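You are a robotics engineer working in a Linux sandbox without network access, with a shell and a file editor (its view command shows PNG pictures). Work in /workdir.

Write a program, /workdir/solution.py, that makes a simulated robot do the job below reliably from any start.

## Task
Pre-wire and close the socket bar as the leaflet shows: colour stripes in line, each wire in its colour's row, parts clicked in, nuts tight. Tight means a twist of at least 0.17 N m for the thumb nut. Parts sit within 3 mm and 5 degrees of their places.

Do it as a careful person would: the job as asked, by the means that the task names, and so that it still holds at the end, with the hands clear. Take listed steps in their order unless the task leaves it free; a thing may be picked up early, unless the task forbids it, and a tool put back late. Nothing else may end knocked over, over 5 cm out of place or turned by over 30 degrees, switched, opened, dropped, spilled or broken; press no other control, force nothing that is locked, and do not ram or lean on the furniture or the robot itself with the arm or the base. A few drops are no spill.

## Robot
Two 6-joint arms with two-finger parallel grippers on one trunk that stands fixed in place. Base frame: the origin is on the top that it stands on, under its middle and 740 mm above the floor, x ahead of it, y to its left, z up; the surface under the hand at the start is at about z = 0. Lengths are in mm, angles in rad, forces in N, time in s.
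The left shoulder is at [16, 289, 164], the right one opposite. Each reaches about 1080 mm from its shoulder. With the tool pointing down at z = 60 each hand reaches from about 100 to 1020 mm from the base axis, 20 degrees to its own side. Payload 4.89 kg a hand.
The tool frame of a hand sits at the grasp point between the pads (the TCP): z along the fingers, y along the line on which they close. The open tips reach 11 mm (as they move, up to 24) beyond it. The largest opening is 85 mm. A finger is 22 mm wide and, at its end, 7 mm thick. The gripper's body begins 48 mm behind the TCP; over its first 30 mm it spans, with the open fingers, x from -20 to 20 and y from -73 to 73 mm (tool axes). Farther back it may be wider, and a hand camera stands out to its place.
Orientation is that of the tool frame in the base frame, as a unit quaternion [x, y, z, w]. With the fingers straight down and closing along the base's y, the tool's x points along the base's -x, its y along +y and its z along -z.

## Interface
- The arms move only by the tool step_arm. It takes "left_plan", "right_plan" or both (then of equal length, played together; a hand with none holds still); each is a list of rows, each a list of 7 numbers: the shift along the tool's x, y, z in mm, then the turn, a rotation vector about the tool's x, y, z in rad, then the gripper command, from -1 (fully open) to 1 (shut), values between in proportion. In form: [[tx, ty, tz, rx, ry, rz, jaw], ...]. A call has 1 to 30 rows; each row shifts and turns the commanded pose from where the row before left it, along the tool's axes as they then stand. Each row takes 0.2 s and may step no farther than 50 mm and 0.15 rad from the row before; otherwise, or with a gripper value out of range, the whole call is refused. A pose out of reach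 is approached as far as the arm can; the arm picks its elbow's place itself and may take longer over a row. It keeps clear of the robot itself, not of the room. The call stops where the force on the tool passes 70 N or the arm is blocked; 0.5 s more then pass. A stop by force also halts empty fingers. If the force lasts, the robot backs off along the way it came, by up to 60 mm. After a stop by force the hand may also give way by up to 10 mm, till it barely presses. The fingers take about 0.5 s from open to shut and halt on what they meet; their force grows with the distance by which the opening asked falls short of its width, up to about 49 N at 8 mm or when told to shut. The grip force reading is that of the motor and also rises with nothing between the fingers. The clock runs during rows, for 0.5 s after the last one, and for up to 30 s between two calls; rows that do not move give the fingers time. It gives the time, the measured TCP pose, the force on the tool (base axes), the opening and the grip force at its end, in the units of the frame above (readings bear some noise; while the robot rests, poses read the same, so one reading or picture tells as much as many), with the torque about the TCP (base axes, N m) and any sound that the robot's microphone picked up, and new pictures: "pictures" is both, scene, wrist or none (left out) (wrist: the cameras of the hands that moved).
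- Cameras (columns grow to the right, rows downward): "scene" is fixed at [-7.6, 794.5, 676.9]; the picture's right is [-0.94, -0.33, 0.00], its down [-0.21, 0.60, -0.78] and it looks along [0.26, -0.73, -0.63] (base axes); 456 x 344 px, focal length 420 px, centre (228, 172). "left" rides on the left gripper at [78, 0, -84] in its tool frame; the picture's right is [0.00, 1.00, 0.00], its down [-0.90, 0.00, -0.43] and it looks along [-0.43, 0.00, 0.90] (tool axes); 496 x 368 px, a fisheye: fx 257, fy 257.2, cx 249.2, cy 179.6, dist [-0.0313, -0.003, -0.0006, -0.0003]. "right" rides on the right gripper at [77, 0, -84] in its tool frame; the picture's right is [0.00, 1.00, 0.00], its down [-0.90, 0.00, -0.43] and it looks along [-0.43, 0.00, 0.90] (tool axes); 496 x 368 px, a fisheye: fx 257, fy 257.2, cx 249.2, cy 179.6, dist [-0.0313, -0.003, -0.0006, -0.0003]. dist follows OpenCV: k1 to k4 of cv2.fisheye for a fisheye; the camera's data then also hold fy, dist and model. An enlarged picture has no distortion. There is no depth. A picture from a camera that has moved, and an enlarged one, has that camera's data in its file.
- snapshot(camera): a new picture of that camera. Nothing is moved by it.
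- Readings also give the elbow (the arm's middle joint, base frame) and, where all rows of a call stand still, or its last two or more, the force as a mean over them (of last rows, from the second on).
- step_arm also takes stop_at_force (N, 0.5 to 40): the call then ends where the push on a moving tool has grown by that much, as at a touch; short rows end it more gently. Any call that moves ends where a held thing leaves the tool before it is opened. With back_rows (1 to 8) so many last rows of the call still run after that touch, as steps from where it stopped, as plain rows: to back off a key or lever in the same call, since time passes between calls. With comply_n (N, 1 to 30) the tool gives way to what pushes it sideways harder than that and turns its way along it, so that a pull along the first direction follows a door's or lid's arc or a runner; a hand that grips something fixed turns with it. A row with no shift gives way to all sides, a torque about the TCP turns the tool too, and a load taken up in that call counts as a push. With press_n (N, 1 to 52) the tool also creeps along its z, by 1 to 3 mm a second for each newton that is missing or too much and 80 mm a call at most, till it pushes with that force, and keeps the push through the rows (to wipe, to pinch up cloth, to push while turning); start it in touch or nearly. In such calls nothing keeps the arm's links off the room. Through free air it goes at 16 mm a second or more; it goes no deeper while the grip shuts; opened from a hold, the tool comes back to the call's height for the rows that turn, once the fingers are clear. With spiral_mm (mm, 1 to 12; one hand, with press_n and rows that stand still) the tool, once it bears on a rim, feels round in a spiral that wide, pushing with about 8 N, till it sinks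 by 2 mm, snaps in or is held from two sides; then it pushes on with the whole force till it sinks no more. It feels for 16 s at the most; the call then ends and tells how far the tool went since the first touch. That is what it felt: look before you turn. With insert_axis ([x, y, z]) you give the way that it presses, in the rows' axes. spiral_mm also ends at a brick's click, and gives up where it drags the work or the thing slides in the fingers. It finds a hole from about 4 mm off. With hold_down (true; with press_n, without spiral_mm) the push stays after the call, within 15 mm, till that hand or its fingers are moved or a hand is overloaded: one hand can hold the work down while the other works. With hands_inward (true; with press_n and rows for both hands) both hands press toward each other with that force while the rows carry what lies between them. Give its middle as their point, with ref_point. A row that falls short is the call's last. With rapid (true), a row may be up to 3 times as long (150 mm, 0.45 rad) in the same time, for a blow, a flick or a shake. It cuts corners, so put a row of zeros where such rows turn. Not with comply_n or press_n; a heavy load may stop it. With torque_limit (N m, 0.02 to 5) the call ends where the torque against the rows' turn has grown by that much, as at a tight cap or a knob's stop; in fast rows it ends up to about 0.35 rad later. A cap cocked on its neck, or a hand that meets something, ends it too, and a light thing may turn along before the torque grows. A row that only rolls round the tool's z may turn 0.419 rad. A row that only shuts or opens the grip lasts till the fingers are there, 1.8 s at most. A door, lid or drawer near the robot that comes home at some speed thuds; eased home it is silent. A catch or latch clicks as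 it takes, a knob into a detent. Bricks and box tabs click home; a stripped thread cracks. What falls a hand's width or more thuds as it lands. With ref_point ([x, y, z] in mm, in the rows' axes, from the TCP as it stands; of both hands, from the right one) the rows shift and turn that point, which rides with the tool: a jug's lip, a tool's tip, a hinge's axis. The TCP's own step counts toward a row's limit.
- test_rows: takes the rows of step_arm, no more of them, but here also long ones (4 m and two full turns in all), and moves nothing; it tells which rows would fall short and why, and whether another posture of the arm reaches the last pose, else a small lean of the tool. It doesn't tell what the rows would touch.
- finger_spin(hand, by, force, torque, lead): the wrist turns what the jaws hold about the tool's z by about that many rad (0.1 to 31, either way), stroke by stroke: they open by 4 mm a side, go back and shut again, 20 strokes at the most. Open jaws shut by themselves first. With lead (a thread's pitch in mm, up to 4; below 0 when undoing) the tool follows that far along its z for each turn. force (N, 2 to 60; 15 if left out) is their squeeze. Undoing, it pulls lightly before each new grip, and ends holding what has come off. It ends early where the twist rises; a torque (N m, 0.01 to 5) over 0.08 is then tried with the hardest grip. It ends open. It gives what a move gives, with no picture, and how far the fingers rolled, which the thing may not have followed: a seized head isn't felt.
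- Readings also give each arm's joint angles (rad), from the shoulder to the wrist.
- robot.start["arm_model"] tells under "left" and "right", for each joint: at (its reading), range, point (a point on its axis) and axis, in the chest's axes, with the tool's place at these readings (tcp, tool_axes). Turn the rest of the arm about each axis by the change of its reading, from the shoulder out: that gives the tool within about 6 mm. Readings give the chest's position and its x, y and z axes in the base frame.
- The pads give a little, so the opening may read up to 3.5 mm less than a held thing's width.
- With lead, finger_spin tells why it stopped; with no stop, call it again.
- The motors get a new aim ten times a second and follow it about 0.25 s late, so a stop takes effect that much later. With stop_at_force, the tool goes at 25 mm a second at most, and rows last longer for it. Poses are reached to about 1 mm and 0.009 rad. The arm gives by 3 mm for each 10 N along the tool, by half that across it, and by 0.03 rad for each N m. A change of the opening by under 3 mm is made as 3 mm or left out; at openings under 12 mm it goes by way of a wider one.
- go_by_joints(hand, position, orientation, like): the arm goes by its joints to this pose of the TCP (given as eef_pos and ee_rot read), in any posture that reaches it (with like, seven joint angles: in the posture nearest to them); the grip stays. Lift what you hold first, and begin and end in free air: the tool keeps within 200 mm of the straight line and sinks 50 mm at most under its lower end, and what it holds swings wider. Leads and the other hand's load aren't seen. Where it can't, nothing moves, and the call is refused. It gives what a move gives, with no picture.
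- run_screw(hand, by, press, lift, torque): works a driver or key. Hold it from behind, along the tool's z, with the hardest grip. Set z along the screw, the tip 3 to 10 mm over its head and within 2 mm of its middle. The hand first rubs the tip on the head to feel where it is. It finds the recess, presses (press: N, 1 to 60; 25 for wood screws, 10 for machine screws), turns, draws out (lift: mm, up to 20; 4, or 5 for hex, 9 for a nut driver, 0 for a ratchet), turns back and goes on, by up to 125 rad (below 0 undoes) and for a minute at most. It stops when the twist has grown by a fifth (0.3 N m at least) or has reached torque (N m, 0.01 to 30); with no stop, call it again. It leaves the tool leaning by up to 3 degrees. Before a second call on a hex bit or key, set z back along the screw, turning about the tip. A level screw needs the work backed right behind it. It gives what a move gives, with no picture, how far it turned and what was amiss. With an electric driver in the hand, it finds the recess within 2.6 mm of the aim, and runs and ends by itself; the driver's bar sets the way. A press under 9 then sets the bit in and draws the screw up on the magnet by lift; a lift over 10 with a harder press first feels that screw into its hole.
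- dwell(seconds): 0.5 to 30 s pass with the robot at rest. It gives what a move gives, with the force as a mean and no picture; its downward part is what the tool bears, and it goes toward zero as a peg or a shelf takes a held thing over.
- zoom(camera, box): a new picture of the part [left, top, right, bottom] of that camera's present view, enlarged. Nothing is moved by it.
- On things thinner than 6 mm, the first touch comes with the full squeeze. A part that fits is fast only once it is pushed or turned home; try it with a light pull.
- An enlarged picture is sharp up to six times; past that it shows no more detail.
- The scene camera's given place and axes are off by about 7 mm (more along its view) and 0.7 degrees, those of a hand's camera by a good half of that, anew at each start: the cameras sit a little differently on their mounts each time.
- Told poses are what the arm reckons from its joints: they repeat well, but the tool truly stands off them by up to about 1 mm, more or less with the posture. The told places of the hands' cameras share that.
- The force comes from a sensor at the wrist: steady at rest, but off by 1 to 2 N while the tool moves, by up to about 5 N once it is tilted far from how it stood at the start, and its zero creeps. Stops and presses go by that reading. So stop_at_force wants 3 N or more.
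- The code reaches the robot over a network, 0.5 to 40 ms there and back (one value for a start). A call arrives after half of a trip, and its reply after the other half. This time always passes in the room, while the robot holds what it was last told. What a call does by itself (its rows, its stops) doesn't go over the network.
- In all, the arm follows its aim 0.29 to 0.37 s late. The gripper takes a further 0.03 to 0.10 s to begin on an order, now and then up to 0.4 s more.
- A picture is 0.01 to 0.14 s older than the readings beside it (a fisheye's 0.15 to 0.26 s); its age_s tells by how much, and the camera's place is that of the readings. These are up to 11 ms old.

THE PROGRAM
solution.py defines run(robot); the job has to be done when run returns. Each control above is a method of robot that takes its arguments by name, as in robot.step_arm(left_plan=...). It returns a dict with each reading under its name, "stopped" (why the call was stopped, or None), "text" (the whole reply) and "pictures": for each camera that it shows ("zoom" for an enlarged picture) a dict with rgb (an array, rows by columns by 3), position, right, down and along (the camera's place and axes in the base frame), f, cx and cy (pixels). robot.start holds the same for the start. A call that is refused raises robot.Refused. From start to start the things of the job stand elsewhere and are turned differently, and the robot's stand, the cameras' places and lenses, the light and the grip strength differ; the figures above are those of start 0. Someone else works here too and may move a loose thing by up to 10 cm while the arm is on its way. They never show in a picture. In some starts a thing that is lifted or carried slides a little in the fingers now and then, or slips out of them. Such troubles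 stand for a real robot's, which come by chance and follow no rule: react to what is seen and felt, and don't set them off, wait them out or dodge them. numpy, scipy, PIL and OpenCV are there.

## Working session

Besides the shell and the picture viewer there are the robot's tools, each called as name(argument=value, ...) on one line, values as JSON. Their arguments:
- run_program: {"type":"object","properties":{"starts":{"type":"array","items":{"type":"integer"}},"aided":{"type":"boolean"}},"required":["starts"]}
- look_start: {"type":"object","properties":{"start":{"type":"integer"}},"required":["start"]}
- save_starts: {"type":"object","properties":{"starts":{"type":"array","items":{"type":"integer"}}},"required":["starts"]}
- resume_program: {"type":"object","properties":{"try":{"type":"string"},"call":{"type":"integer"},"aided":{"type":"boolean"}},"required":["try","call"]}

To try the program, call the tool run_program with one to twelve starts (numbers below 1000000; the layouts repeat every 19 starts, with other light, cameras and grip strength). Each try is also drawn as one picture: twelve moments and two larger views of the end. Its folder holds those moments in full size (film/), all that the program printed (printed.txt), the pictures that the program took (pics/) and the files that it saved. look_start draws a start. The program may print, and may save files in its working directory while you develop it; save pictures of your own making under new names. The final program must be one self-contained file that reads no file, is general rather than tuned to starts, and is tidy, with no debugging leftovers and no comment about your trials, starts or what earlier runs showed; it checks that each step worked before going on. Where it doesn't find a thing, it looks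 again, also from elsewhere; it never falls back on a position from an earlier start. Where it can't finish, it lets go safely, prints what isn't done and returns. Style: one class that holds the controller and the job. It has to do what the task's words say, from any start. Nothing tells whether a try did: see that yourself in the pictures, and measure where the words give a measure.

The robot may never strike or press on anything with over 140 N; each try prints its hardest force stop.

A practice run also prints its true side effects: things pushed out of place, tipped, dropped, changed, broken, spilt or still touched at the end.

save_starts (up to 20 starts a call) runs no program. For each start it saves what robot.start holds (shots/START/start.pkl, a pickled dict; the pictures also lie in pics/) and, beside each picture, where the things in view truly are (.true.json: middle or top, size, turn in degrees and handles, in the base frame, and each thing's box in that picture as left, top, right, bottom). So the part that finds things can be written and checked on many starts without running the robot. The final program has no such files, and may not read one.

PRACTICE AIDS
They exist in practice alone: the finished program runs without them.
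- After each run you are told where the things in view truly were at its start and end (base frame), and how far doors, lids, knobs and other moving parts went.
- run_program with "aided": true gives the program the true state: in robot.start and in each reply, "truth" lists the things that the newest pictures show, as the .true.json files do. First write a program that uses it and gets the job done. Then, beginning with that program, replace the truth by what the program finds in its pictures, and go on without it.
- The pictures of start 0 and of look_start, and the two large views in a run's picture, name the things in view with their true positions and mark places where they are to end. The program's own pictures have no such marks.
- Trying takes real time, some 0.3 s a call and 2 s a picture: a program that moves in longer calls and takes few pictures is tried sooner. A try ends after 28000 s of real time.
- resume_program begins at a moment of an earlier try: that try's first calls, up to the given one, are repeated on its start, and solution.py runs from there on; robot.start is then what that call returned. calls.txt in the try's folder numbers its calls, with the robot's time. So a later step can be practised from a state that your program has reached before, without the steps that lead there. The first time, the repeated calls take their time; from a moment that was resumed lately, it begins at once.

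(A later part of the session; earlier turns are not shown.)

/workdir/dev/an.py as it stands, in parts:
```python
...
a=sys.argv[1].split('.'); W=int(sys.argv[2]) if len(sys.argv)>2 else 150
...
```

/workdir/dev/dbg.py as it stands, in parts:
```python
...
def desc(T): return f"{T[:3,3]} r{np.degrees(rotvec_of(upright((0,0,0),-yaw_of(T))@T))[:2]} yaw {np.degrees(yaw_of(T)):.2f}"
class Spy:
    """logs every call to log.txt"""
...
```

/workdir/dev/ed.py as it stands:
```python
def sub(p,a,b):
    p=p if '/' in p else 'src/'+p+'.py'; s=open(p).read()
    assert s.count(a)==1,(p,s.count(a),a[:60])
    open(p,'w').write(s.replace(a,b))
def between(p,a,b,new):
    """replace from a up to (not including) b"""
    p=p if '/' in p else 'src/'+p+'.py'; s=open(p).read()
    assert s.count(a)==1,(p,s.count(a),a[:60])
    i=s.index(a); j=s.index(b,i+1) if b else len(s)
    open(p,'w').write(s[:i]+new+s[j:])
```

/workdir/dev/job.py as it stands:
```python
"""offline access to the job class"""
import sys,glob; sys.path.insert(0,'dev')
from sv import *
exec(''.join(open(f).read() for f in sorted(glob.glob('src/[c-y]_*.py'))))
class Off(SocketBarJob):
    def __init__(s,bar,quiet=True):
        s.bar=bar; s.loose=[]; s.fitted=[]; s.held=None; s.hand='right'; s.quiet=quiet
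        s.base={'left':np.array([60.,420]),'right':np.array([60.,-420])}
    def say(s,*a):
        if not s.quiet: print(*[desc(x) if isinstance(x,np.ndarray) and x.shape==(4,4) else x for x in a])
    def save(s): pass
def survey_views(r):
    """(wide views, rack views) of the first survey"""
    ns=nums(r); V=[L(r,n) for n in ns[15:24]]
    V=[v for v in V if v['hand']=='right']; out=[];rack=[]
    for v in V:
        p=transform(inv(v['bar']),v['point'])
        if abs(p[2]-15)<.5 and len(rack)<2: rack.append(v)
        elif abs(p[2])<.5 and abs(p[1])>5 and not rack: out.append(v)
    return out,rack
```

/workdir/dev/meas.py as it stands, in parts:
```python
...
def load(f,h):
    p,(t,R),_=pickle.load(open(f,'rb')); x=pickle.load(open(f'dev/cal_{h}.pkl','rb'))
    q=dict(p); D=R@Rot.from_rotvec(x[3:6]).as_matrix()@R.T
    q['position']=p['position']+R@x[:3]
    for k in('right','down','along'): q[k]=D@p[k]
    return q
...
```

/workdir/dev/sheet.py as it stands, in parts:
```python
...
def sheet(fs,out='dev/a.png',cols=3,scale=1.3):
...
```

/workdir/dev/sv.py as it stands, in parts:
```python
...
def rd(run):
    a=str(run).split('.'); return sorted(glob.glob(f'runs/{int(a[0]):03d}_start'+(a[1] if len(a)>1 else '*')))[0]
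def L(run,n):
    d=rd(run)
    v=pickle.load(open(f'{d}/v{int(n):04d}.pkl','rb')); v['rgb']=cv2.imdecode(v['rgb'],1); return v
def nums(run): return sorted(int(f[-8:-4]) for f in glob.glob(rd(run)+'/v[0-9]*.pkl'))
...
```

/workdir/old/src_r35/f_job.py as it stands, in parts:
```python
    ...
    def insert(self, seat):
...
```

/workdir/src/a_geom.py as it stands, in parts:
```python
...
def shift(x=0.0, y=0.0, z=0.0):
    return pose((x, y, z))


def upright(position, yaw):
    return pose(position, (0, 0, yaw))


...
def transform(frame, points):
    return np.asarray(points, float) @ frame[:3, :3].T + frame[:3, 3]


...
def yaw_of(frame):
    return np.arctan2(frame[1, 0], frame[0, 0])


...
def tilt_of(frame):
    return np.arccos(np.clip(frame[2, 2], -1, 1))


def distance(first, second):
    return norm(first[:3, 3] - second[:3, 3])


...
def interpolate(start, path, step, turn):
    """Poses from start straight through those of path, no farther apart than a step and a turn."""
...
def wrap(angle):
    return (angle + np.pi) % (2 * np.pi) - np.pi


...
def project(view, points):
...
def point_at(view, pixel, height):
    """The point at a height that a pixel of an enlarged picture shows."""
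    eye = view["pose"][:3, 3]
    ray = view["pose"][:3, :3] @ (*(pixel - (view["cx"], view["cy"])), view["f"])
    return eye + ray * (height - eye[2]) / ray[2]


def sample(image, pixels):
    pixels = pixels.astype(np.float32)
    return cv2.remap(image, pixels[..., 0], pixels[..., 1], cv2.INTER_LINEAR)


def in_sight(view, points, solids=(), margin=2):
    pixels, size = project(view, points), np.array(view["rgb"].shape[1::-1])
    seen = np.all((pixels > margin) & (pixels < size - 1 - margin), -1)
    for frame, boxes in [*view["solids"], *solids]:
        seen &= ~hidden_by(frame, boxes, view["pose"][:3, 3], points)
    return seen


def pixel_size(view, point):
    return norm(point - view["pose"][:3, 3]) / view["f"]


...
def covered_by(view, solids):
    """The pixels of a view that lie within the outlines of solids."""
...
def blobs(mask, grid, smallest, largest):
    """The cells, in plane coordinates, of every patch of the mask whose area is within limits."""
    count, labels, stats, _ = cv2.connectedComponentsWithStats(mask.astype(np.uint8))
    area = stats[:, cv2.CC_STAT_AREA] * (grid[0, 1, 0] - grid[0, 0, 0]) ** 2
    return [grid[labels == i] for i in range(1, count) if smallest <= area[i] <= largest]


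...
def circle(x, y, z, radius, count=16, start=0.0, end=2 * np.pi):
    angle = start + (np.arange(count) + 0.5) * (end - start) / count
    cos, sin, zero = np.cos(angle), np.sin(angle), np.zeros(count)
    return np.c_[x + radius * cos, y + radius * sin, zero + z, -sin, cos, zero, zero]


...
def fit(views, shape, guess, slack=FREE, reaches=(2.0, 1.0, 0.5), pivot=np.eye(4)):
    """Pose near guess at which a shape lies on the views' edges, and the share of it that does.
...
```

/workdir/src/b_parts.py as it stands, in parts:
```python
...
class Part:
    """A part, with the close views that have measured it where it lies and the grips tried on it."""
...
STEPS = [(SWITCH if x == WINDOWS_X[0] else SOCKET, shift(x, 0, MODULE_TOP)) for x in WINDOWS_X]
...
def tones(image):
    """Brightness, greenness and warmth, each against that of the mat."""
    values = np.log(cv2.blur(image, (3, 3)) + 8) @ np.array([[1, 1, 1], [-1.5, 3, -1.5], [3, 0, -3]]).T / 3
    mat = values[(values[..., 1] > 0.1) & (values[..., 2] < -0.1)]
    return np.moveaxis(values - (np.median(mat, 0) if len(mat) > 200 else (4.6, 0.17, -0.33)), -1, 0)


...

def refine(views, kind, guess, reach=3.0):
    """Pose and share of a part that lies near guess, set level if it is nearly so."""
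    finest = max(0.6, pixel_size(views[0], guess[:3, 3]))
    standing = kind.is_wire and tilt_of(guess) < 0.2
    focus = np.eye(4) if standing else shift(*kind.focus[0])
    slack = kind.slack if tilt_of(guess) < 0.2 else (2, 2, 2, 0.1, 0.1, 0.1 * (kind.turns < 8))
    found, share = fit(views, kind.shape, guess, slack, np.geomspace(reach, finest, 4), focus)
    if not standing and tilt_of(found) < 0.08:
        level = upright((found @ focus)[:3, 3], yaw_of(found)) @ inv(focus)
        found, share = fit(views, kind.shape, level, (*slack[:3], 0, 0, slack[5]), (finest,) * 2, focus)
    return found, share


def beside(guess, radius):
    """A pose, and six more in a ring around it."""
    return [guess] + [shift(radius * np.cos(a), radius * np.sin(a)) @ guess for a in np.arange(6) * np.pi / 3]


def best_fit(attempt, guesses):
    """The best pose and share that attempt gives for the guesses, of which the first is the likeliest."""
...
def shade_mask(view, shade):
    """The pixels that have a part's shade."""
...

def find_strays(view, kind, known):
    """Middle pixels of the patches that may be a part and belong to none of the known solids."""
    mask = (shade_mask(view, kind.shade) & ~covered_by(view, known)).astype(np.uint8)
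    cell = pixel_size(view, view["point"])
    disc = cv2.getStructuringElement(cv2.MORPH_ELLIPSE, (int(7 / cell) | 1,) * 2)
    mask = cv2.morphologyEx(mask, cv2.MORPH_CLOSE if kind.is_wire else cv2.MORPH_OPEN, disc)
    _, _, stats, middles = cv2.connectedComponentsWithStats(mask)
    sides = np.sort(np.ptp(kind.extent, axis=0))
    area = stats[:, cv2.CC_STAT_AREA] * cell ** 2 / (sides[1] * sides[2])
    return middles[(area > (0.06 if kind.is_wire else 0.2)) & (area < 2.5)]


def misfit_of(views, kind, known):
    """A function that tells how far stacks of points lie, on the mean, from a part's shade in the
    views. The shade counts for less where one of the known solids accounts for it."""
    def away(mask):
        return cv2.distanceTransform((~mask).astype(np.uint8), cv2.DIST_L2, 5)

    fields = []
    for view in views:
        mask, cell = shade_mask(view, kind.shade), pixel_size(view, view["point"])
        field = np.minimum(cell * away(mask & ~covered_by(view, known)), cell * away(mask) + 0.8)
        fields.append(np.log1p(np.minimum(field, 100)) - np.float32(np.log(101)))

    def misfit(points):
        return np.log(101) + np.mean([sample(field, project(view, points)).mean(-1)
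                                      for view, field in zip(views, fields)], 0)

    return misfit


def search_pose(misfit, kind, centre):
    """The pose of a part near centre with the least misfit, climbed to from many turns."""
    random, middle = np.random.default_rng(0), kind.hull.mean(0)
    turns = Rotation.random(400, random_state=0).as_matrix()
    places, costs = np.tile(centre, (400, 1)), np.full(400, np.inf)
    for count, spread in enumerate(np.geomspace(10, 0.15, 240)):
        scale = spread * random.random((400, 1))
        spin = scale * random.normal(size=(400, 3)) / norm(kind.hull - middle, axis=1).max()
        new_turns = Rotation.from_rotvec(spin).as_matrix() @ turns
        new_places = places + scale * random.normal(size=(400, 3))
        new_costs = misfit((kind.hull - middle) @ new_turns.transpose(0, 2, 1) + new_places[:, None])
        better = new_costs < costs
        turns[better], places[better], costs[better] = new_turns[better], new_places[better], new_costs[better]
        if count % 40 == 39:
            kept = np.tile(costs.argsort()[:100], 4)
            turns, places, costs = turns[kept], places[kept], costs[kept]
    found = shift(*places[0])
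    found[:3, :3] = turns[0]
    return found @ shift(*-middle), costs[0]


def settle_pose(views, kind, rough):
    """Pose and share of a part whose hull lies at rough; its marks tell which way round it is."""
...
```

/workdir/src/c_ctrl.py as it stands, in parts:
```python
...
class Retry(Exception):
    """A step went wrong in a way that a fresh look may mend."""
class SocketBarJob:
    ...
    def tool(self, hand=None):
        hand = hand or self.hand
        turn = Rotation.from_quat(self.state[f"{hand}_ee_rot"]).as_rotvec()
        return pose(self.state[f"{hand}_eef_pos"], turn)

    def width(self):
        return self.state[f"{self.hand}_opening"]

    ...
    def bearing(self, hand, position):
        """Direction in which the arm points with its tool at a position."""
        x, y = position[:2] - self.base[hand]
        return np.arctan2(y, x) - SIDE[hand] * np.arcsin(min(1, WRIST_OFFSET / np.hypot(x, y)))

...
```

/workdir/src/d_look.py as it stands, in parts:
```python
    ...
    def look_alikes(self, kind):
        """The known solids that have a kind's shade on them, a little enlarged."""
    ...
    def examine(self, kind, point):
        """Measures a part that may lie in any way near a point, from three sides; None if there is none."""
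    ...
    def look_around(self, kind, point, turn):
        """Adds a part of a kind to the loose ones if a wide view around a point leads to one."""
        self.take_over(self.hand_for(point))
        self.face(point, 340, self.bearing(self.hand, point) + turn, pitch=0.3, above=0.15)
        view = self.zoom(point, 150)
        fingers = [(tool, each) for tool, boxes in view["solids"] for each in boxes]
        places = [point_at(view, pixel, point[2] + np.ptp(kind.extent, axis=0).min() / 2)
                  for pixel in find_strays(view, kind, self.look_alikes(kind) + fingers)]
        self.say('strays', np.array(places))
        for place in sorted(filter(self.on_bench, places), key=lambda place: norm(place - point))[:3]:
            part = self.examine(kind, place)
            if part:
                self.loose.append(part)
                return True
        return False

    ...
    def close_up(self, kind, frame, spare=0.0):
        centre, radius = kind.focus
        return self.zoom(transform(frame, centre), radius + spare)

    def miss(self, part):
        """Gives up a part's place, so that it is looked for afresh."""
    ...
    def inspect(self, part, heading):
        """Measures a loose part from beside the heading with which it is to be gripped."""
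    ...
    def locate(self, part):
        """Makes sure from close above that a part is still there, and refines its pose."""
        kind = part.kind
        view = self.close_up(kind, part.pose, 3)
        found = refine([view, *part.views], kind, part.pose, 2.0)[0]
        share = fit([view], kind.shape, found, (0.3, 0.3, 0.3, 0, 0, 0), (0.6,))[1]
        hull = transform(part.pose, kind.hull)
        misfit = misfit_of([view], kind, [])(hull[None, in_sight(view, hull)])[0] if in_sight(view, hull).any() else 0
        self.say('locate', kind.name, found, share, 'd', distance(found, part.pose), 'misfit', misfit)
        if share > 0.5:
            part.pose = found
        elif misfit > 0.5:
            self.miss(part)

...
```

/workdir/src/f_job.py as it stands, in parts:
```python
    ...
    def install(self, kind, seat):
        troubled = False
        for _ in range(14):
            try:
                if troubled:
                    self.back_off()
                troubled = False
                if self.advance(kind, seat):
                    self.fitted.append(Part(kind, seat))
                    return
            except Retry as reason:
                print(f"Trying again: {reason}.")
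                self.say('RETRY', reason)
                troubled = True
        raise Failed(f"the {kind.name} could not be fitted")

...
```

```bash
cd /workdir && for s in 8 15; do echo "## $s"; sed -n '/===== 0/,$p' runs/039_start$s/log.txt | grep -v "^#.*step [lr] [^{]*g[0-9.]*  $\|view" | cut -c1-200 | head -24; done
```

```text
## 8
   ===== 0 switch module
   plan switch module right last True cost 1.13 w 45 lean 0.0 0.0 [-0.    0.   10.12] [72.   0.  14.4] r[0. 0.] yaw 0.00
   inspect switch module [187.79 286.85  34.35] r[0. 0.] yaw 75.24 1.0 d 2.43
   plan switch module right last True cost 1.13 w 45 lean 0.0 0.0 [-0.    0.   10.12] [72.   0.  14.4] r[0. 0.] yaw 0.00
   locate switch module [187.89 286.82  33.99] r[0. 0.] yaw 75.26 1.0 d 0.38 misfit 0.15
#83 141s step r [187.8, 287.2, 43.9] y75.2 t0.1 F[-0.1, 0.6, 1.0] o56.1 g0.0 {'stop_at_force': 10} 
#85 144s step r [187.6, 286.8, 97.5] y75.2 t0.3 F[0.0, 0.0, -0.2] o0.0 g37.5  stopped in row 4 (right hand): the held thing left the tool; the commanded pose is now the measured one
   RETRY the switch module slipped out of the fingers
   strays [[ 84.33 383.79  21.25]
 [187.92 287.41  21.25]]
   examine switch module [190.76 296.97  12.2 ] r[-90.33  -0.26] yaw -15.17 misfit 0.14 share 0.0 from [187.92 287.41  21.25]
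   plan switch module right last False cost 15.41 w 45 lean 0.01 0.0 [ -0.   -21.62  -9.  ] [253.   0.  10.] r[-90.  -0.] yaw -90.00
   locate switch module [189.5  296.92  12.25] r[-90.15   0.18] yaw -15.21 0.0 d 1.27 misfit 0.12
#105 178s step r [188.5, 288.1, 34.5] y74.7 t0.6 F[0.3, -0.2, 0.2] o56.1 g0.0 {'stop_at_force': 10} 
   held [ 0. -0. -0.] r[0. 0.] yaw 0.00 0.0
#110 186s step r [250.0, 263.4, 61.4] y89.7 t0.3 F[0.2, 0.0, -0.3] o45.3 g49.4 {'stop_at_force': 10} 
#111 190s step r [250.2, 263.4, 44.0] y89.7 t0.3 F[0.0, -0.4, -0.5] o45.3 g49.5 {'stop_at_force': 4} 
#115 test right hand would fall short: row 4, 5, 6 (row 4: the arm is stretched; short by 2.0 mm and 0.087 rad; no clear posture reaches the last pose from here; it does with the tool turned by [0.262
   plan switch module right last False cost 11.16 w 45 lean 0.53 1.05 [  0.   -16.56   0.56] [240.    0.   13.5] r[0. 0.] yaw 0.00
   inspect switch module [252.15 269.    22.6 ] r[-96.3   -0.01] yaw -0.49 0.52 d 3.99
   examine switch module [250.99 274.59  11.85] r[-89.99  -2.97] yaw -0.35 misfit 0.16 share 0.0 from [250.08 259.46  22.67]
   plan switch module right last False cost 17.12 w 45 lean 0.07 0.0 [ -0.   -21.62  -9.  ] [253.   0.  10.] r[-90.  -0.] yaw -90.00
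   locate switch module [251.11 275.01  10.93] r[-86.06  -2.8 ] yaw -0.65 0.0 d 1.02 misfit 0.01
#135 230s step r [249.3, 265.8, 33.4] y89.5 t3.7 F[0.5, 0.4, 1.1] o56.7 g0.1 {'stop_at_force': 10} 
## 15
   ===== 0 switch module
   plan switch module right last True cost 1.26 w 45 lean 0.0 0.0 [-0.    0.   10.12] [72.   0.  14.4] r[0. 0.] yaw 0.00
   inspect switch module [303.26 211.39  26.48] r[ 9.58 12.08] yaw -11.25 0.87 d 6.78
   examine switch module [297.98 193.72  11.54] r[92.83 -3.28] yaw -15.02 misfit 0.17 share 0.0 from [302.15 209.04  19.74]
   plan switch module right last False cost 26.71 w 45 lean 0.74 0.79 [  0.    23.42 -12.62] [300.  13.  10.] r[90. -0.] yaw 180.00
   locate switch module [298.32 193.82  11.65] r[95.3  -3.03] yaw -10.11 0.0 d 0.38 misfit 3.52
   RETRY the switch module is not where it was
   strays [[421.21 101.86  21.74]
 [297.6  276.8   21.74]]
   examine switch module [290.96 278.26  39.17] r[-73.23 -64.62] yaw 77.01 misfit 0.17 share 0.51 from [297.6  276.8   21.74]
#106 test right hand would fall short: row 6 (row 6: the arm would meet the other arm; short by 9.0 mm and 0.0 rad; no clear posture reaches the last pose from here; it does with the tool turned by [-
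#107 test right hand would fall short: row 5, 6 (row 5: the arm would meet the other arm; short by 37.0 mm and 0.035 rad; no clear posture reaches the last pose from here; it does with the tool turned
   plan switch module right last False cost 10.98 w 45 lean 0.53 1.05 [16.56  0.    0.56] [300.    0.   13.5] r[0. 0.] yaw -90.00
   locate switch module [290.35 278.23  40.13] r[-92.25 -50.85] yaw 100.26 0.68 d 1.13 misfit 1.12
#114 195s step r [289.6, 280.8, 56.0] y-15.8 t34.0 F[-0.4, 0.9, -1.2] o56.0 g0.0 {'stop_at_force': 10} 
   RETRY the switch module is not between the fingers
#118 test right hand would fall short: row 6 (row 6: the arm would meet the other arm; short by 36.0 mm and 0.0 rad; no clear posture reaches the last pose from here; it does with the tool turned by [
#119 test right hand would fall short: row 6 (row 6: the arm would meet the other arm; short by 36.0 mm and 0.0 rad; no clear posture reaches the last pose from here; it does with the tool turned by [
#120 test right hand would fall short: row 6 (row 6: the arm would meet the other arm; short by 36.0 mm and 0.0 rad; no clear posture reaches the last pose from here; it does with the tool turned by [
   plan switch module right last False cost 12.09 w 45 lean 0.59 1.05 [18.72  0.    1.81] [300.    0.   13.5] r[0. 0.] yaw -90.00
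   inspect switch module [287.88 274.9   40.08] r[-100.14  -44.39] yaw 110.04 0.65 d 4.14
   examine switch module [291.72 236.92  12.76] r[-57.21 -75.03] yaw 155.63 misfit 0.15 share 0.0 from [302.88 274.83  40.88]
   plan switch module right last False cost 16.18 w 45 lean 0.03 0.0 [21.62  0.   -9.  ] [300.  13.  10.] r[  0. -90.] yaw -90.00
   locate switch module [292.38 236.85  13.21] r[-123.26  -14.28] yaw -111.46 0.7 d 0.8 misfit 0.37
```

```bash
cd /workdir && cat >> dev/job.py <<'EOP'
import re
KIND={k.name:k for k,_ in STEPS}
def exams(r):
    """(kind, views' numbers, point, step) of each examine in a run"""
    out=[];ns=[];step=0
    for l in open(rd(r)+'/log.txt'):
        m=re.match(r'\s+view (\d+)',l)
        if m: ns.append(int(m[1]))
        if '=====' in l: step=int(l.split()[1])
        m=re.match(r'\s+examine (\w+ \w+) .*from \[(.*)\]',l)
        if m: out.append((KIND[m[1]],ns[-3:],np.array(m[2].split(),float),step))
    return out
def overlay(v,kind,T=None):
    im=v['rgb'][:,:,::-1].copy(); m=shade_mask(v,kind.shade).astype(np.uint8)
    im[cv2.morphologyEx(m,cv2.MORPH_GRADIENT,np.ones((2,2),np.uint8))>0]=(0,255,0)
    if T is not None:
        for p in project(v,transform(T,kind.hull)): cv2.circle(im,tuple(int(x) for x in p),3,(255,0,255),-1)
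    return im
EOP
cat > dev/y.py <<'EOP'
import sys,time; sys.path.insert(0,'dev')
from job import *
ims=[]
for r,i in (('39.8',0),('39.8',1),('39.15',0),('39.15',1)):
    k,ns,c,_=exams(r)[i]; V=[L(r,n) for n in ns]
    T,cost=search_pose(misfit_of(V,k,[]),k,c)
    ims+=[overlay(v,k,T) for v in V]
sheet(ims,cols=6,scale=.5)
EOP
python3 dev/y.py
```

```text
(no output)
```

View /workdir/dev/a.png

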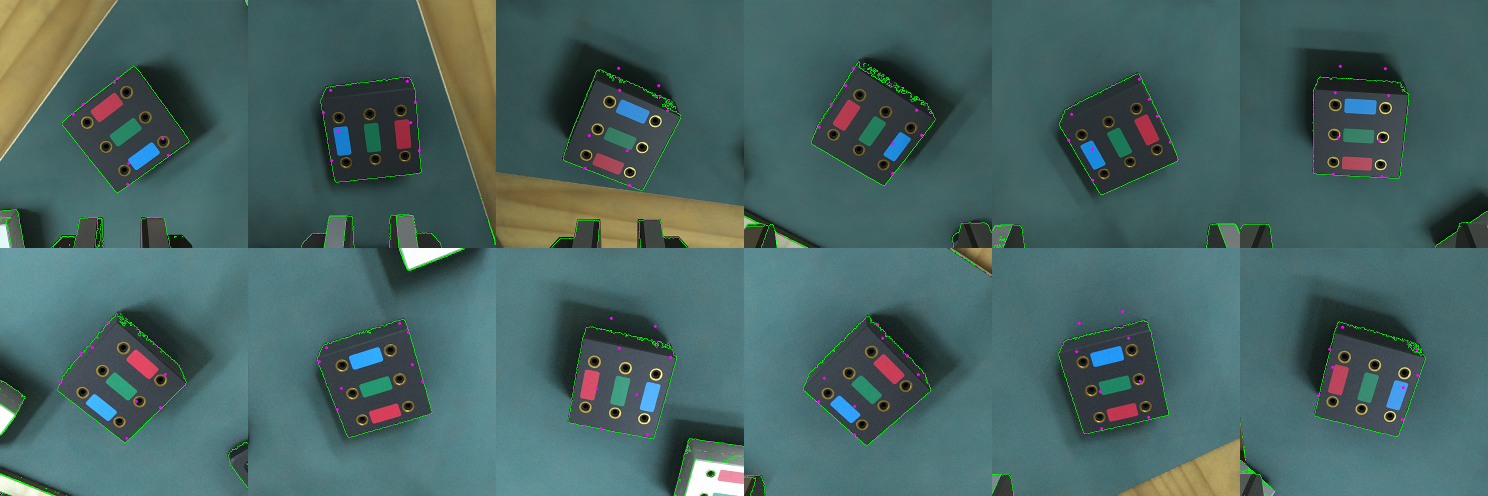

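```bash
cd /workdir && PYTHONPATH=dev python3 - <<'EOP'
from ed import *
between('b_parts','def find_strays(view, kind, known):','def search_pose(','''def find_strays(view, kind, known):
    """The pixels of each patch that may be a part, and belongs to no known solid; the nearest first."""
    fingers = [(tool, each) for tool, boxes in view["solids"] for each in boxes]
    mask = (shade_mask(view, kind.shade) & ~covered_by(view, known + fingers)).astype(np.uint8)
    cell = pixel_size(view, view["point"])
    disc = cv2.getStructuringElement(cv2.MORPH_ELLIPSE, (int(7 / cell) | 1,) * 2)
    mask = cv2.morphologyEx(mask, cv2.MORPH_CLOSE if kind.is_wire else cv2.MORPH_OPEN, disc)
    face = np.prod(np.sort(np.ptp(kind.extent, axis=0))[1:]) / cell ** 2
    pixels = np.dstack(np.meshgrid(*map(np.arange, mask.shape[::-1])))
    patches = blobs(mask, pixels, (0.06 if kind.is_wire else 0.2) * face, 2.5 * face)
    return sorted(patches, key=lambda patch: norm(patch.mean(0) - project(view, view["point"])))


def misfit_of(views, kind, known):
    """A function that tells for stacks of hull points how far they lie off a part's shade in the
    views, and how far the nearest stray patch juts out beyond them. The shade counts for less where
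    one of the known solids accounts for it."""
    def away(mask):
        return cv2.distanceTransform((~mask).astype(np.uint8), cv2.DIST_L2, 5)

    directions, fields = circle(0, 0, 0, 1)[:, :2].T, []
    for view in views:
        mask, cell = shade_mask(view, kind.shade), pixel_size(view, view["point"])
        field = np.minimum(cell * away(mask & ~covered_by(view, known)), cell * away(mask) + 0.8)
        spans = [(patch @ directions).max(0) for patch in find_strays(view, kind, known)] + [-np.inf]
        fields.append((view, cell, np.log1p(np.minimum(field, 99)) - np.float32(np.log(100)), spans[0]))

    def misfit(points):
        off = jutting = 0
        for view, cell, field, span in fields:
            pixels = project(view, points)
            off += sample(field, pixels).mean(-1) + np.log(100)
            beyond = cell * (span - (pixels @ directions).max(-2)) - (2 if kind.is_wire else 0.7)
            jutting += np.log1p(np.maximum(beyond, 0)).mean(-1)
        return np.array([off, jutting]) / len(views)

    return misfit


''')
sub('b_parts','''        new_costs = misfit((kind.hull - middle) @ new_turns.transpose(0, 2, 1) + new_places[:, None])
''','''        new_costs = misfit((kind.hull - middle) @ new_turns.transpose(0, 2, 1) + new_places[:, None]).sum(0)
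''')
between('b_parts','def refine(views','def beside(','''def refine(views, kind, guess, reach=3.0, level=False):
    """Pose and share of a part that lies near guess; it is set level if it is nearly so."""
    finest = max(0.6, pixel_size(views[0], guess[:3, 3]))
    reaches, focus = np.geomspace(reach, finest, 4), shift(*kind.focus[0])
    if tilt_of(guess) > 0.2:
        return fit(views, kind.shape, guess, (2, 2, 2, 0.1, 0.1, 0.1 * (kind.turns < 8)), reaches, focus)
    if kind.is_wire:
        return fit(views, kind.shape, guess, kind.slack, reaches)
    if not level:
        guess, share = fit(views, kind.shape, guess, kind.slack, reaches, focus)
        if tilt_of(guess) > 0.08:
            return guess, share
    guess = upright((guess @ focus)[:3, 3], yaw_of(guess)) @ inv(focus)
    return fit(views, kind.shape, guess, (*kind.slack[:3], 0, 0, kind.slack[5]), reaches[0 if level else 2:], focus)


''')
between('d_look','''        fingers = [(tool, each)''','''        self.say('strays\'''','''        height = point[2] + np.ptp(kind.extent, axis=0).min() / 2
        places = [point_at(view, patch.mean(0), height) for patch in find_strays(view, kind, self.look_alikes(kind))]
''')
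sub('d_look','for place in sorted(filter(self.on_bench, places), key=lambda place: norm(place - point))[:3]:','for place in list(filter(self.on_bench, places))[:3]:')
sub('d_look','self.bearing(self.hand, point) + turn, pitch=0.0, above=0.1)\n            views.append','self.bearing(self.hand, point) + turn, pitch=-0.25, above=0.1)\n            views.append')
sub('d_look','self.face(point, 160 + radius,','self.face(point, 175 + radius,')
between('d_look','    def inspect(self','    def locate(','''    def inspect(self, part, heading):
        """Measures a loose part: if it stands upright, from beside the heading of its grip."""
        kind, point = part.kind, transform(part.pose, part.kind.focus[0])
        if tilt_of(part.pose) < 0.2:
            yaw = self.bearing(self.hand, point)
            if heading is not None:
                yaw = heading - 1.3 * np.sign(wrap(heading - yaw))
            self.face(point, 215, yaw, pitch=0.0, above=0.1)
            views = [self.close_up(kind, part.pose, 5)]
            found, share = best_fit(lambda guess: refine(views, kind, guess, level=True), beside(part.pose, 4))
            self.say('inspect', kind.name, found, share, 'd', distance(found, part.pose))
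            if share > (0.55 if part.racked else 0.8):
                part.pose, part.views = found, views
                return
        self.loose.remove(part)
        examined = None if part.racked else self.examine(kind, part.middle)
        self.loose.append(part)
        if examined is None:
            self.miss(part)
        part.pose, part.views = examined.pose, examined.views

''')
sub('d_look','(hull[None, in_sight(view, hull)])[0] if','(hull[None, in_sight(view, hull)])[0, 0] if')
EOP
cat > dev/y.py <<'EOP'
import sys,time; sys.path.insert(0,'dev')
from job import *
ims=[]
for r,i in (('39.8',0),('39.8',1),('39.15',0),('39.15',1),('39.15',2),('39.8',5)):
    k,ns,c,_=exams(r)[i]; V=[L(r,n) for n in ns]; t=time.time()
    T,cost=search_pose(misfit_of(V,k,[]),k,c); F,sh=settle_pose(V,k,T); print(desc(T),round(cost,2),desc(F),sh,time.time()-t)
    ims+=[overlay(v,k,T) for v in V]
sheet(ims[:12],cols=6,scale=.5)
EOP
python3 dev/y.py
```

```text
[187.96 287.57  33.65] yaw 165.50 tilt 0.92 0.17 [188.06 287.63  34.44] yaw 75.25 tilt 0.00 1.0 0.5637826919555664
[250.06 262.81  33.38] yaw -0.28 tilt 1.19 0.2 [250.21 262.73  33.9 ] yaw 89.55 tilt 0.00 1.0 0.6293613910675049
[300.9  209.05   8.24] yaw -14.54 tilt 179.71 0.17 [300.85 208.94  34.4 ] yaw -14.58 tilt 0.00 1.0 0.5789704322814941
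[298.1  275.15   8.4 ] yaw -105.40 tilt 178.64 0.17 [297.73 275.44  34.96] yaw -15.04 tilt 0.00 0.9930555555555556 0.6747701168060303
[293.56 255.79  34.41] yaw -6.28 tilt 0.35 0.17 [293.54 255.64  34.71] yaw -6.54 tilt 0.00 1.0 0.5822486877441406
[247.64 259.63  33.52] yaw -1.38 tilt 0.99 0.22 [247.74 259.56  34.4 ] yaw -91.73 tilt 0.00 1.0 0.5254366397857666
```

```bash
cd /workdir && cat > dev/t8.py <<'EOP'

class Dropper(Dbg):
    DROP=range(20)
    dropped=-1
    def move(s,*path,**k):
        n=len(s.fitted)
        if s.held and k.get('step')==30 and n in s.DROP and s.dropped<n:
            s.dropped=n
            rng=np.random.default_rng(int(abs(s.bar[0,3])*1000)+n)
            P=interpolate(s.aim[s.hand],path,30,.14); P=P[1:2+int(rng.random()*(len(P)-3))]
            super().move(*P,step=31,turn=.15)
            s.lost=transform(s.tool(),s.held.middle); s.held=None
            super().move(opening=min(85,s.width()+12)); s.say('NOTE dropped at',s.lost)
            raise Retry('dropped on purpose')
        return super().move(*path,**k)
def run(robot):
    j=Dropper(Spy(robot))
    try: j.run()
    except Exception: j.say(traceback.format_exc()); print(traceback.format_exc()[-600:])
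EOP
sed -i 's/        print(f"Trying again: {reason}.")/        print(f"Trying again: {reason}.")/' src/f_job.py
cat >> dev/dbg.py <<'EOP'
import builtins
def print(*a,**k):
    if 'file' in k or not str(a[0]).startswith('Trying'): builtins.print(*[x[:160] if isinstance(x,str) and 'file' not in k and not x.startswith('Trace') and len(a)>1 else x for x in a],**k)
EOP
./mk t8 && echo ok
```

```text
ok
```

run_program(starts=[2,3])

```text
start 2: the program ran to its end; ended at 716 s after 467 calls; force stops 0; side effects: none; picture: runs/040_start2/film.png
truly, at the start (base frame, mm): back cover middle [390.0, 40.0, 28.0], turned -89.0 degrees; switch module middle [257.0, 221.0, 21.0], turned 0.0 degrees; socket module middle [179.0, 34.0, 21.0], turned -161.0 degrees; socket module middle [184.0, 409.0, 19.0], turned 13.0 degrees; socket module middle [270.0, 342.0, 21.0], turned 55.0 degrees; green link wire middle [231.0, -182.0, 24.0], turned -90.0 degrees; green link wire middle [231.0, -236.0, 24.0], turned -90.0 degrees; green link wire middle [231.0, -290.0, 24.0], turned -90.0 degrees; blue link wire middle [276.0, -182.0, 24.0], turned -90.0 degrees; blue link wire middle [276.0, -236.0, 24.0], turned -90.0 degrees; blue link wire middle [276.0, -290.0, 24.0], turned -90.0 degrees; red link wire middle [186.0, -182.0, 24.0], turned -90.0 degrees; red link wire middle [186.0, -236.0, 24.0], turned -90.0 degrees; red link wire middle [186.0, -290.0, 24.0], turned -90.0 degrees; red tail wire middle [183.0, -330.0, 45.0], turned -90.0 degrees; green tail wire middle [228.0, -331.0, 45.0], turned -90.0 degrees
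truly, at the end (base frame, mm): back cover middle [390.0, 40.0, 28.0], turned -89.0 degrees; switch module middle [330.0, 76.0, 31.0], turned -60.0 degrees; socket module middle [179.0, 34.0, 21.0], turned -161.0 degrees; socket module middle [184.0, 409.0, 19.0], turned 13.0 degrees; socket module middle [270.0, 342.0, 21.0], turned 55.0 degrees; green link wire middle [231.0, -182.0, 24.0], turned -90.0 degrees; green link wire middle [231.0, -236.0, 24.0], turned -90.0 degrees; green link wire middle [231.0, -290.0, 24.0], turned -90.0 degrees; blue link wire middle [276.0, -182.0, 24.0], turned -90.0 degrees; blue link wire middle [276.0, -236.0, 24.0], turned -90.0 degrees; blue link wire middle [276.0, -290.0, 24.0], turned -90.0 degrees; red link wire middle [186.0, -182.0, 24.0], turned -90.0 degrees; red link wire middle [186.0, -236.0, 24.0], turned -90.0 degrees; red link wire middle [186.0, -290.0, 24.0], turned -90.0 degrees; red tail wire middle [183.0, -330.0, 45.0], turned -90.0 degrees; green tail wire middle [228.0, -331.0, 45.0], turned -90.0 degrees
Stopped: no switch module is in sight. Not fitted: switch module, socket module, socket module, socket module, green link, red link, blue link, green link, green link, red link, red link, blue link, blue link, g

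start 3: the program ran to its end; ended at 730 s after 997 calls; force stops 0; side effects: none; picture: runs/040_start3/film.png
truly, at the start (base frame, mm): back cover middle [390.0, 40.0, 28.0], turned -89.0 degrees; switch module middle [186.0, 212.0, 21.0], turned -144.0 degrees; socket module middle [158.0, 9.0, 21.0], turned 21.0 degrees; socket module middle [298.0, 387.0, 21.0], turned 61.0 degrees; socket module middle [223.0, 414.0, 18.0], turned 168.0 degrees; green link wire middle [230.0, -182.0, 24.0], turned -90.0 degrees; green link wire middle [230.0, -236.0, 24.0], turned -90.0 degrees; green link wire middle [230.0, -290.0, 24.0], turned -90.0 degrees; blue link wire middle [275.0, -182.0, 24.0], turned -90.0 degrees; blue link wire middle [275.0, -236.0, 24.0], turned -90.0 degrees; blue link wire middle [275.0, -290.0, 24.0], turned -90.0 degrees; red link wire middle [185.0, -182.0, 24.0], turned -90.0 degrees; red link wire middle [185.0, -236.0, 24.0], turned -90.0 degrees; red link wire middle [185.0, -290.0, 24.0], turned -90.0 degrees; red tail wire middle [183.0, -330.0, 45.0], turned -90.0 degrees; green tail wire middle [228.0, -330.0, 45.0], turned -90.0 degrees
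truly, at the end (base frame, mm): back cover middle [390.0, 40.0, 28.0], turned -89.0 degrees; switch module middle [250.0, 93.0, 22.0], turned -90.0 degrees; socket module middle [250.0, 45.0, 22.0], turned -90.0 degrees; socket module middle [298.0, 164.0, 27.0], turned -55.0 degrees; socket module middle [223.0, 414.0, 18.0], turned 168.0 degrees; green link wire middle [229.0, -182.0, 24.0], turned -90.0 degrees; green link wire middle [229.0, -236.0, 24.0], turned -90.0 degrees; green link wire middle [229.0, -290.0, 24.0], turned -90.0 degrees; blue link wire middle [274.0, -182.0, 24.0], turned -90.0 degrees; blue link wire middle [274.0, -236.0, 24.0], turned -90.0 degrees; blue link wire middle [274.0, -290.0, 24.0], turned -90.0 degrees; red link wire middle [184.0, -182.0, 24.0], turned -90.0 degrees; red link wire middle [184.0, -236.0, 24.0], turned -90.0 degrees; red link wire middle [184.0, -290.0, 24.0], turned -90.0 degrees; green tail wire middle [228.0, -330.0, 45.0], turned -90.0 degrees; blue tail wire middle [273.0, -330.0, 45.0], turned -90.0 degrees
Stopped: the socket module could not be fitted. Not fitted: socket module, socket module, green link, red link, blue link, green link, green link, red link, red link, blue link, blue link, green tail, red tail, blue tail
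```

```bash
cd /workdir && python3 dev/an.py 40 170 16; grep -c "test" runs/040_start3/log.txt; grep "test" runs/040_start3/log.txt | tail -2 | cut -c1-220; python3 - <<'EOP'
import sys; sys.path.insert(0,'dev')
from job import *
ims=[]
for r,i in (('40.2',0),('40.3',-1)):
    k,ns,c,_=exams(r)[i]; V=[L(r,n) for n in ns]; t=time.time() if 0 else 0
    ims+=[overlay(v,k) for v in V]
n=exams('40.2')[0][1][0]; a=nums('40.2'); ims.append(overlay(L('40.2',a[a.index(n)-1]),SWITCH))
sheet(ims,cols=4,scale=.6)
EOP
```

```text
## 2 layout 2
  0/88 NOTE dropped at [297.05 65.49 102.51]
  0/88 RETRY dropped on purpose
  0/93 strays [[339.25 76.83 21.98]
  0/102 examine switch module [336.97 78.63 35.32] r[168.69 2.37] yaw 173.06 misfit 1.04 share 0.0 from [339.25 76.83 21.98]
  0/112 examine switch module [396.45 116.97 36.04] r[72.63 53.58] yaw -4.76 misfit 1.14 share 0.0 from [395.15 128.05 21.98]
  0/115 strays [[342.67 79.18 21.98]
  0/125 examine switch module [337.7 77.68 35.76] r[169.58 2.13] yaw 174.37 misfit 1.04 share 0.0 from [342.67 79.18 21.98]
  0/135 examine switch module [379.58 104.73 47.99] r[ 79.53 -13.18] yaw 19.54 misfit 1.15 share 0.0 from [396.94 129.39 21.98]
  0/139 strays [[335.15 75.43 21.98]
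  0/148 examine switch module [337.21 79.84 35.3 ] r[-154.07 3.23] yaw -93.40 misfit 1.01 share 0.0 from [335.15 75.43 21.98]
  0/158 examine switch module [393.31 131. 23.9 ] r[-157.77 -4.83] yaw 160.21 misfit 1.12 share 0.0 from [394.99 129.42 21.98]
  0/183 strays [[122.71 391.48 21.98]]
  0/186 strays [[388.59 113.05 21.98]
  ... 53
  0/461 strays []
  0/464 strays [[ 102.77 -382.54 21.98]
  0/464 STOPPED no switch module is in sight
## 3 layout 3
  0/88 NOTE dropped at [193.68 118.72 74.71]
  0/88 RETRY dropped on purpose
  0/93 strays [[191.51 121.38 21.33]
  0/102 examine switch module [188.8 123.32 38.14] r[-15.36 0.2 ] yaw 68.88 misfit 0.33 share 0.97 from [191.51 121.38 21.33]
  0/114 bar [0. 0. 0.] r[0. 0.] yaw 0.00 0.0
  1/127 inspect socket module [218.37 423.84 13.89] r[0. 0.] yaw -15.16 0.62 d 11.3
  1/136 examine socket module [221.8 417.07 30.29] r[-13.09 -2.95] yaw -12.16 misfit 0.28 share 1.0 from [220.8 420.28 11.33]
  1/158 RETRY the socket module can't be gripped where it lies
  1/175 NOTE dropped at [299.37 160.04 73.78]
  1/175 RETRY dropped on purpose
  1/180 strays []
  2/243 examine socket module [221.75 417.21 31.06] r[-13.21 -2.97] yaw -12.05 misfit 0.2 share 1.0 from [221.82 414.06 17.64]
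  2/265 RETRY the socket module can't be gripped where it lies
  ... 40
  2/971 examine socket module [221.87 417.33 30.62] r[-13.1 -3.04] yaw -12.06 misfit 0.21 share 0.9 from [221.57 414.26 18.01]
  2/993 RETRY the socket module can't be gripped where it lies
  2/993 STOPPED the socket module could not be fitted
638
#992 test right hand would fall short: row 5, 6 (row 5: the arm would meet the robot's body; short by 31.0 mm and 0.0 rad; no clear posture reaches the last pose from here; it does with the tool turned by [0.22
#993 test right hand would fall short: row 7, 8, 9 (row 7: the arm would meet the robot's body; short by 5.0 mm and 0.82 rad; no clear posture reaches the last pose from here; it does with the tool turned by [0
```

View /workdir/dev/a.png

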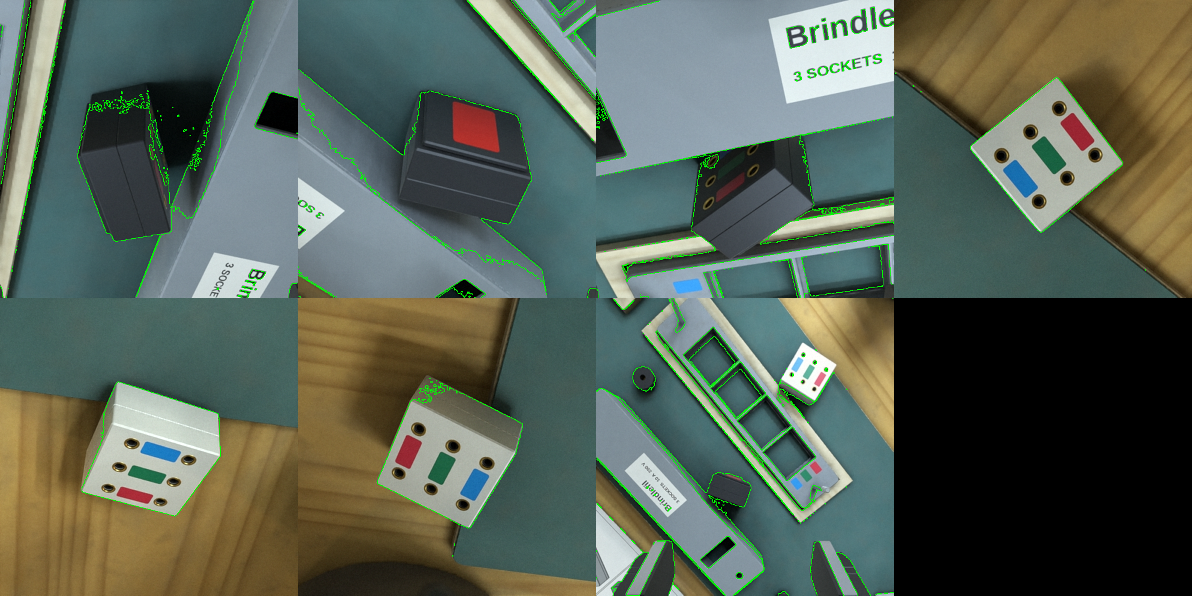

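```bash
cd /workdir && cat >> dev/job.py <<'EOP'
def state(r,n=10**9):
    """offline job as saved last before call n"""
    f=open(rd(r)+'/states.pkl','rb'); j=Off(None)
    while True:
        try: m,d=pickle.load(f)
        except EOFError: break
        if m>n: break
        j.__dict__.update(d)
    j.loose=[Part(KIND[k],T) for k,T in j.loose]; j.fitted=[Part(KIND[k],T) for k,T in j.fitted]; return j
EOP
sed -n '/===== 1/,/RETRY/p' runs/040_start3/log.txt | grep "test\|plan" | cut -c1-150 | sed 's/^#[0-9]* //' | head -24; python3 - <<'EOP'
import sys; sys.path.insert(0,'dev')
from job import *
ns=[n for n in nums('40.3') if 176<n<190]; print(ns)
ims=[overlay(L('40.3',n),SOCKET) for n in ns[:3]]
V=[L('40.2',n) for n in exams('40.2')[0][1]]
for v in V:
    b,g,w=tones(v['rgb'].astype(np.float32)); ims.append(np.clip(np.dstack([b*100+128]*3),0,255).astype(np.uint8)); ims[-1][(b<-.1)&(g<-.075)]//=np.array([1,3,1],np.uint8); ims[-1][b<-1.1,0]=200
sheet(ims,cols=3,scale=.7)
EOP
```

```text
   plan socket module right last True cost 1.91 w 45 lean 0.0 0.0 [ 0.   -0.   12.62] [24.   0.  14.4] r[0. 0.] yaw 0.00
test right hand would fall short: row 5, 6 (row 5: the arm would meet the robot's body; short by 58.0 mm and 0.0 rad; no clear posture reaches th
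test right hand would fall short: row 5, 6 (row 5: the arm would meet the robot's body; short by 56.0 mm and 0.0 rad; no clear posture reaches th
test right hand would fall short: row 5, 6 (row 5: the arm would meet the robot's body; short by 28.0 mm and 0.0 rad; no clear posture reaches th
test right hand would fall short: row 4, 5, 6 (row 4: the arm would meet the robot's body; short by 9.0 mm and 0.14 rad; no clear posture reaches
test right hand would fall short: row 5, 6 (row 5: the arm would meet the robot's body; short by 28.0 mm and 0.0 rad; no clear posture reaches th
test right hand would fall short: row 5, 6 (row 5: the arm would meet the robot's body; short by 28.0 mm and 0.0 rad; no clear posture reaches th
test right hand would fall short: row 4, 5, 6 (row 4: the arm would meet the robot's body; short by 9.0 mm and 0.14 rad; no clear posture reaches
test right hand would fall short: row 5, 6 (row 5: the arm would meet the robot's body; short by 28.0 mm and 0.0 rad; no clear posture reaches th
test right hand would fall short: row 5 (row 5: joint 3 at its end (1 is at the shoulder); short by 19.0 mm and 0.0 rad; another posture of the a
test right hand would fall short: row 5 (row 5: joint 3 at its end (1 is at the shoulder); short by 19.0 mm and 0.0 rad; another posture of the a
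test right hand would fall short: row 4, 5, 6 (row 4: the arm would meet the robot's body; short by 13.0 mm and 0.244 rad; no clear posture reach
test right hand would fall short: row 5, 6 (row 5: the arm would meet the robot's body; short by 58.0 mm and 0.0 rad; no clear posture reaches th
test right hand would fall short: row 5, 6 (row 5: the arm would meet the robot's body; short by 25.0 mm and 0.0 rad; no clear posture reaches th
test right hand would fall short: row 5 (row 5: joint 3 at its end (1 is at the shoulder); short by 20.0 mm and 0.0 rad; another posture of the a
test right hand would fall short: row 7, 8, 9 (row 7: the arm would meet the robot's body; short by 5.0 mm and 0.663 rad; no clear posture reache
test right hand would fall short: row 5 (row 5: joint 3 at its end (1 is at the shoulder); short by 20.0 mm and 0.0 rad; another posture of the a
test right hand would fall short: row 8, 9 (row 8: the arm would meet the robot's body; short by 25.0 mm and 0.0 rad; no clear posture reaches th
test right hand would fall short: row 5, 6 (row 5: the arm would meet the robot's body; short by 56.0 mm and 0.0 rad; no clear posture reaches th
test right hand would fall short: row 6 (row 6: the arm would meet the robot's body; short by 8.0 mm and 0.0 rad; no clear posture reaches the la
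test right hand would fall short: row 9 (row 9: the arm would meet the robot's body; short by 8.0 mm and 0.0 rad; no clear posture reaches the la
test right hand would fall short: row 5, 6 (row 5: the arm would meet the robot's body; short by 25.0 mm and 0.0 rad; no clear posture reaches th
test right hand would fall short: row 7, 8, 9 (row 7: the arm would meet the robot's body; short by 5.0 mm and 0.663 rad; no clear posture reache
[180, 183, 187]
```

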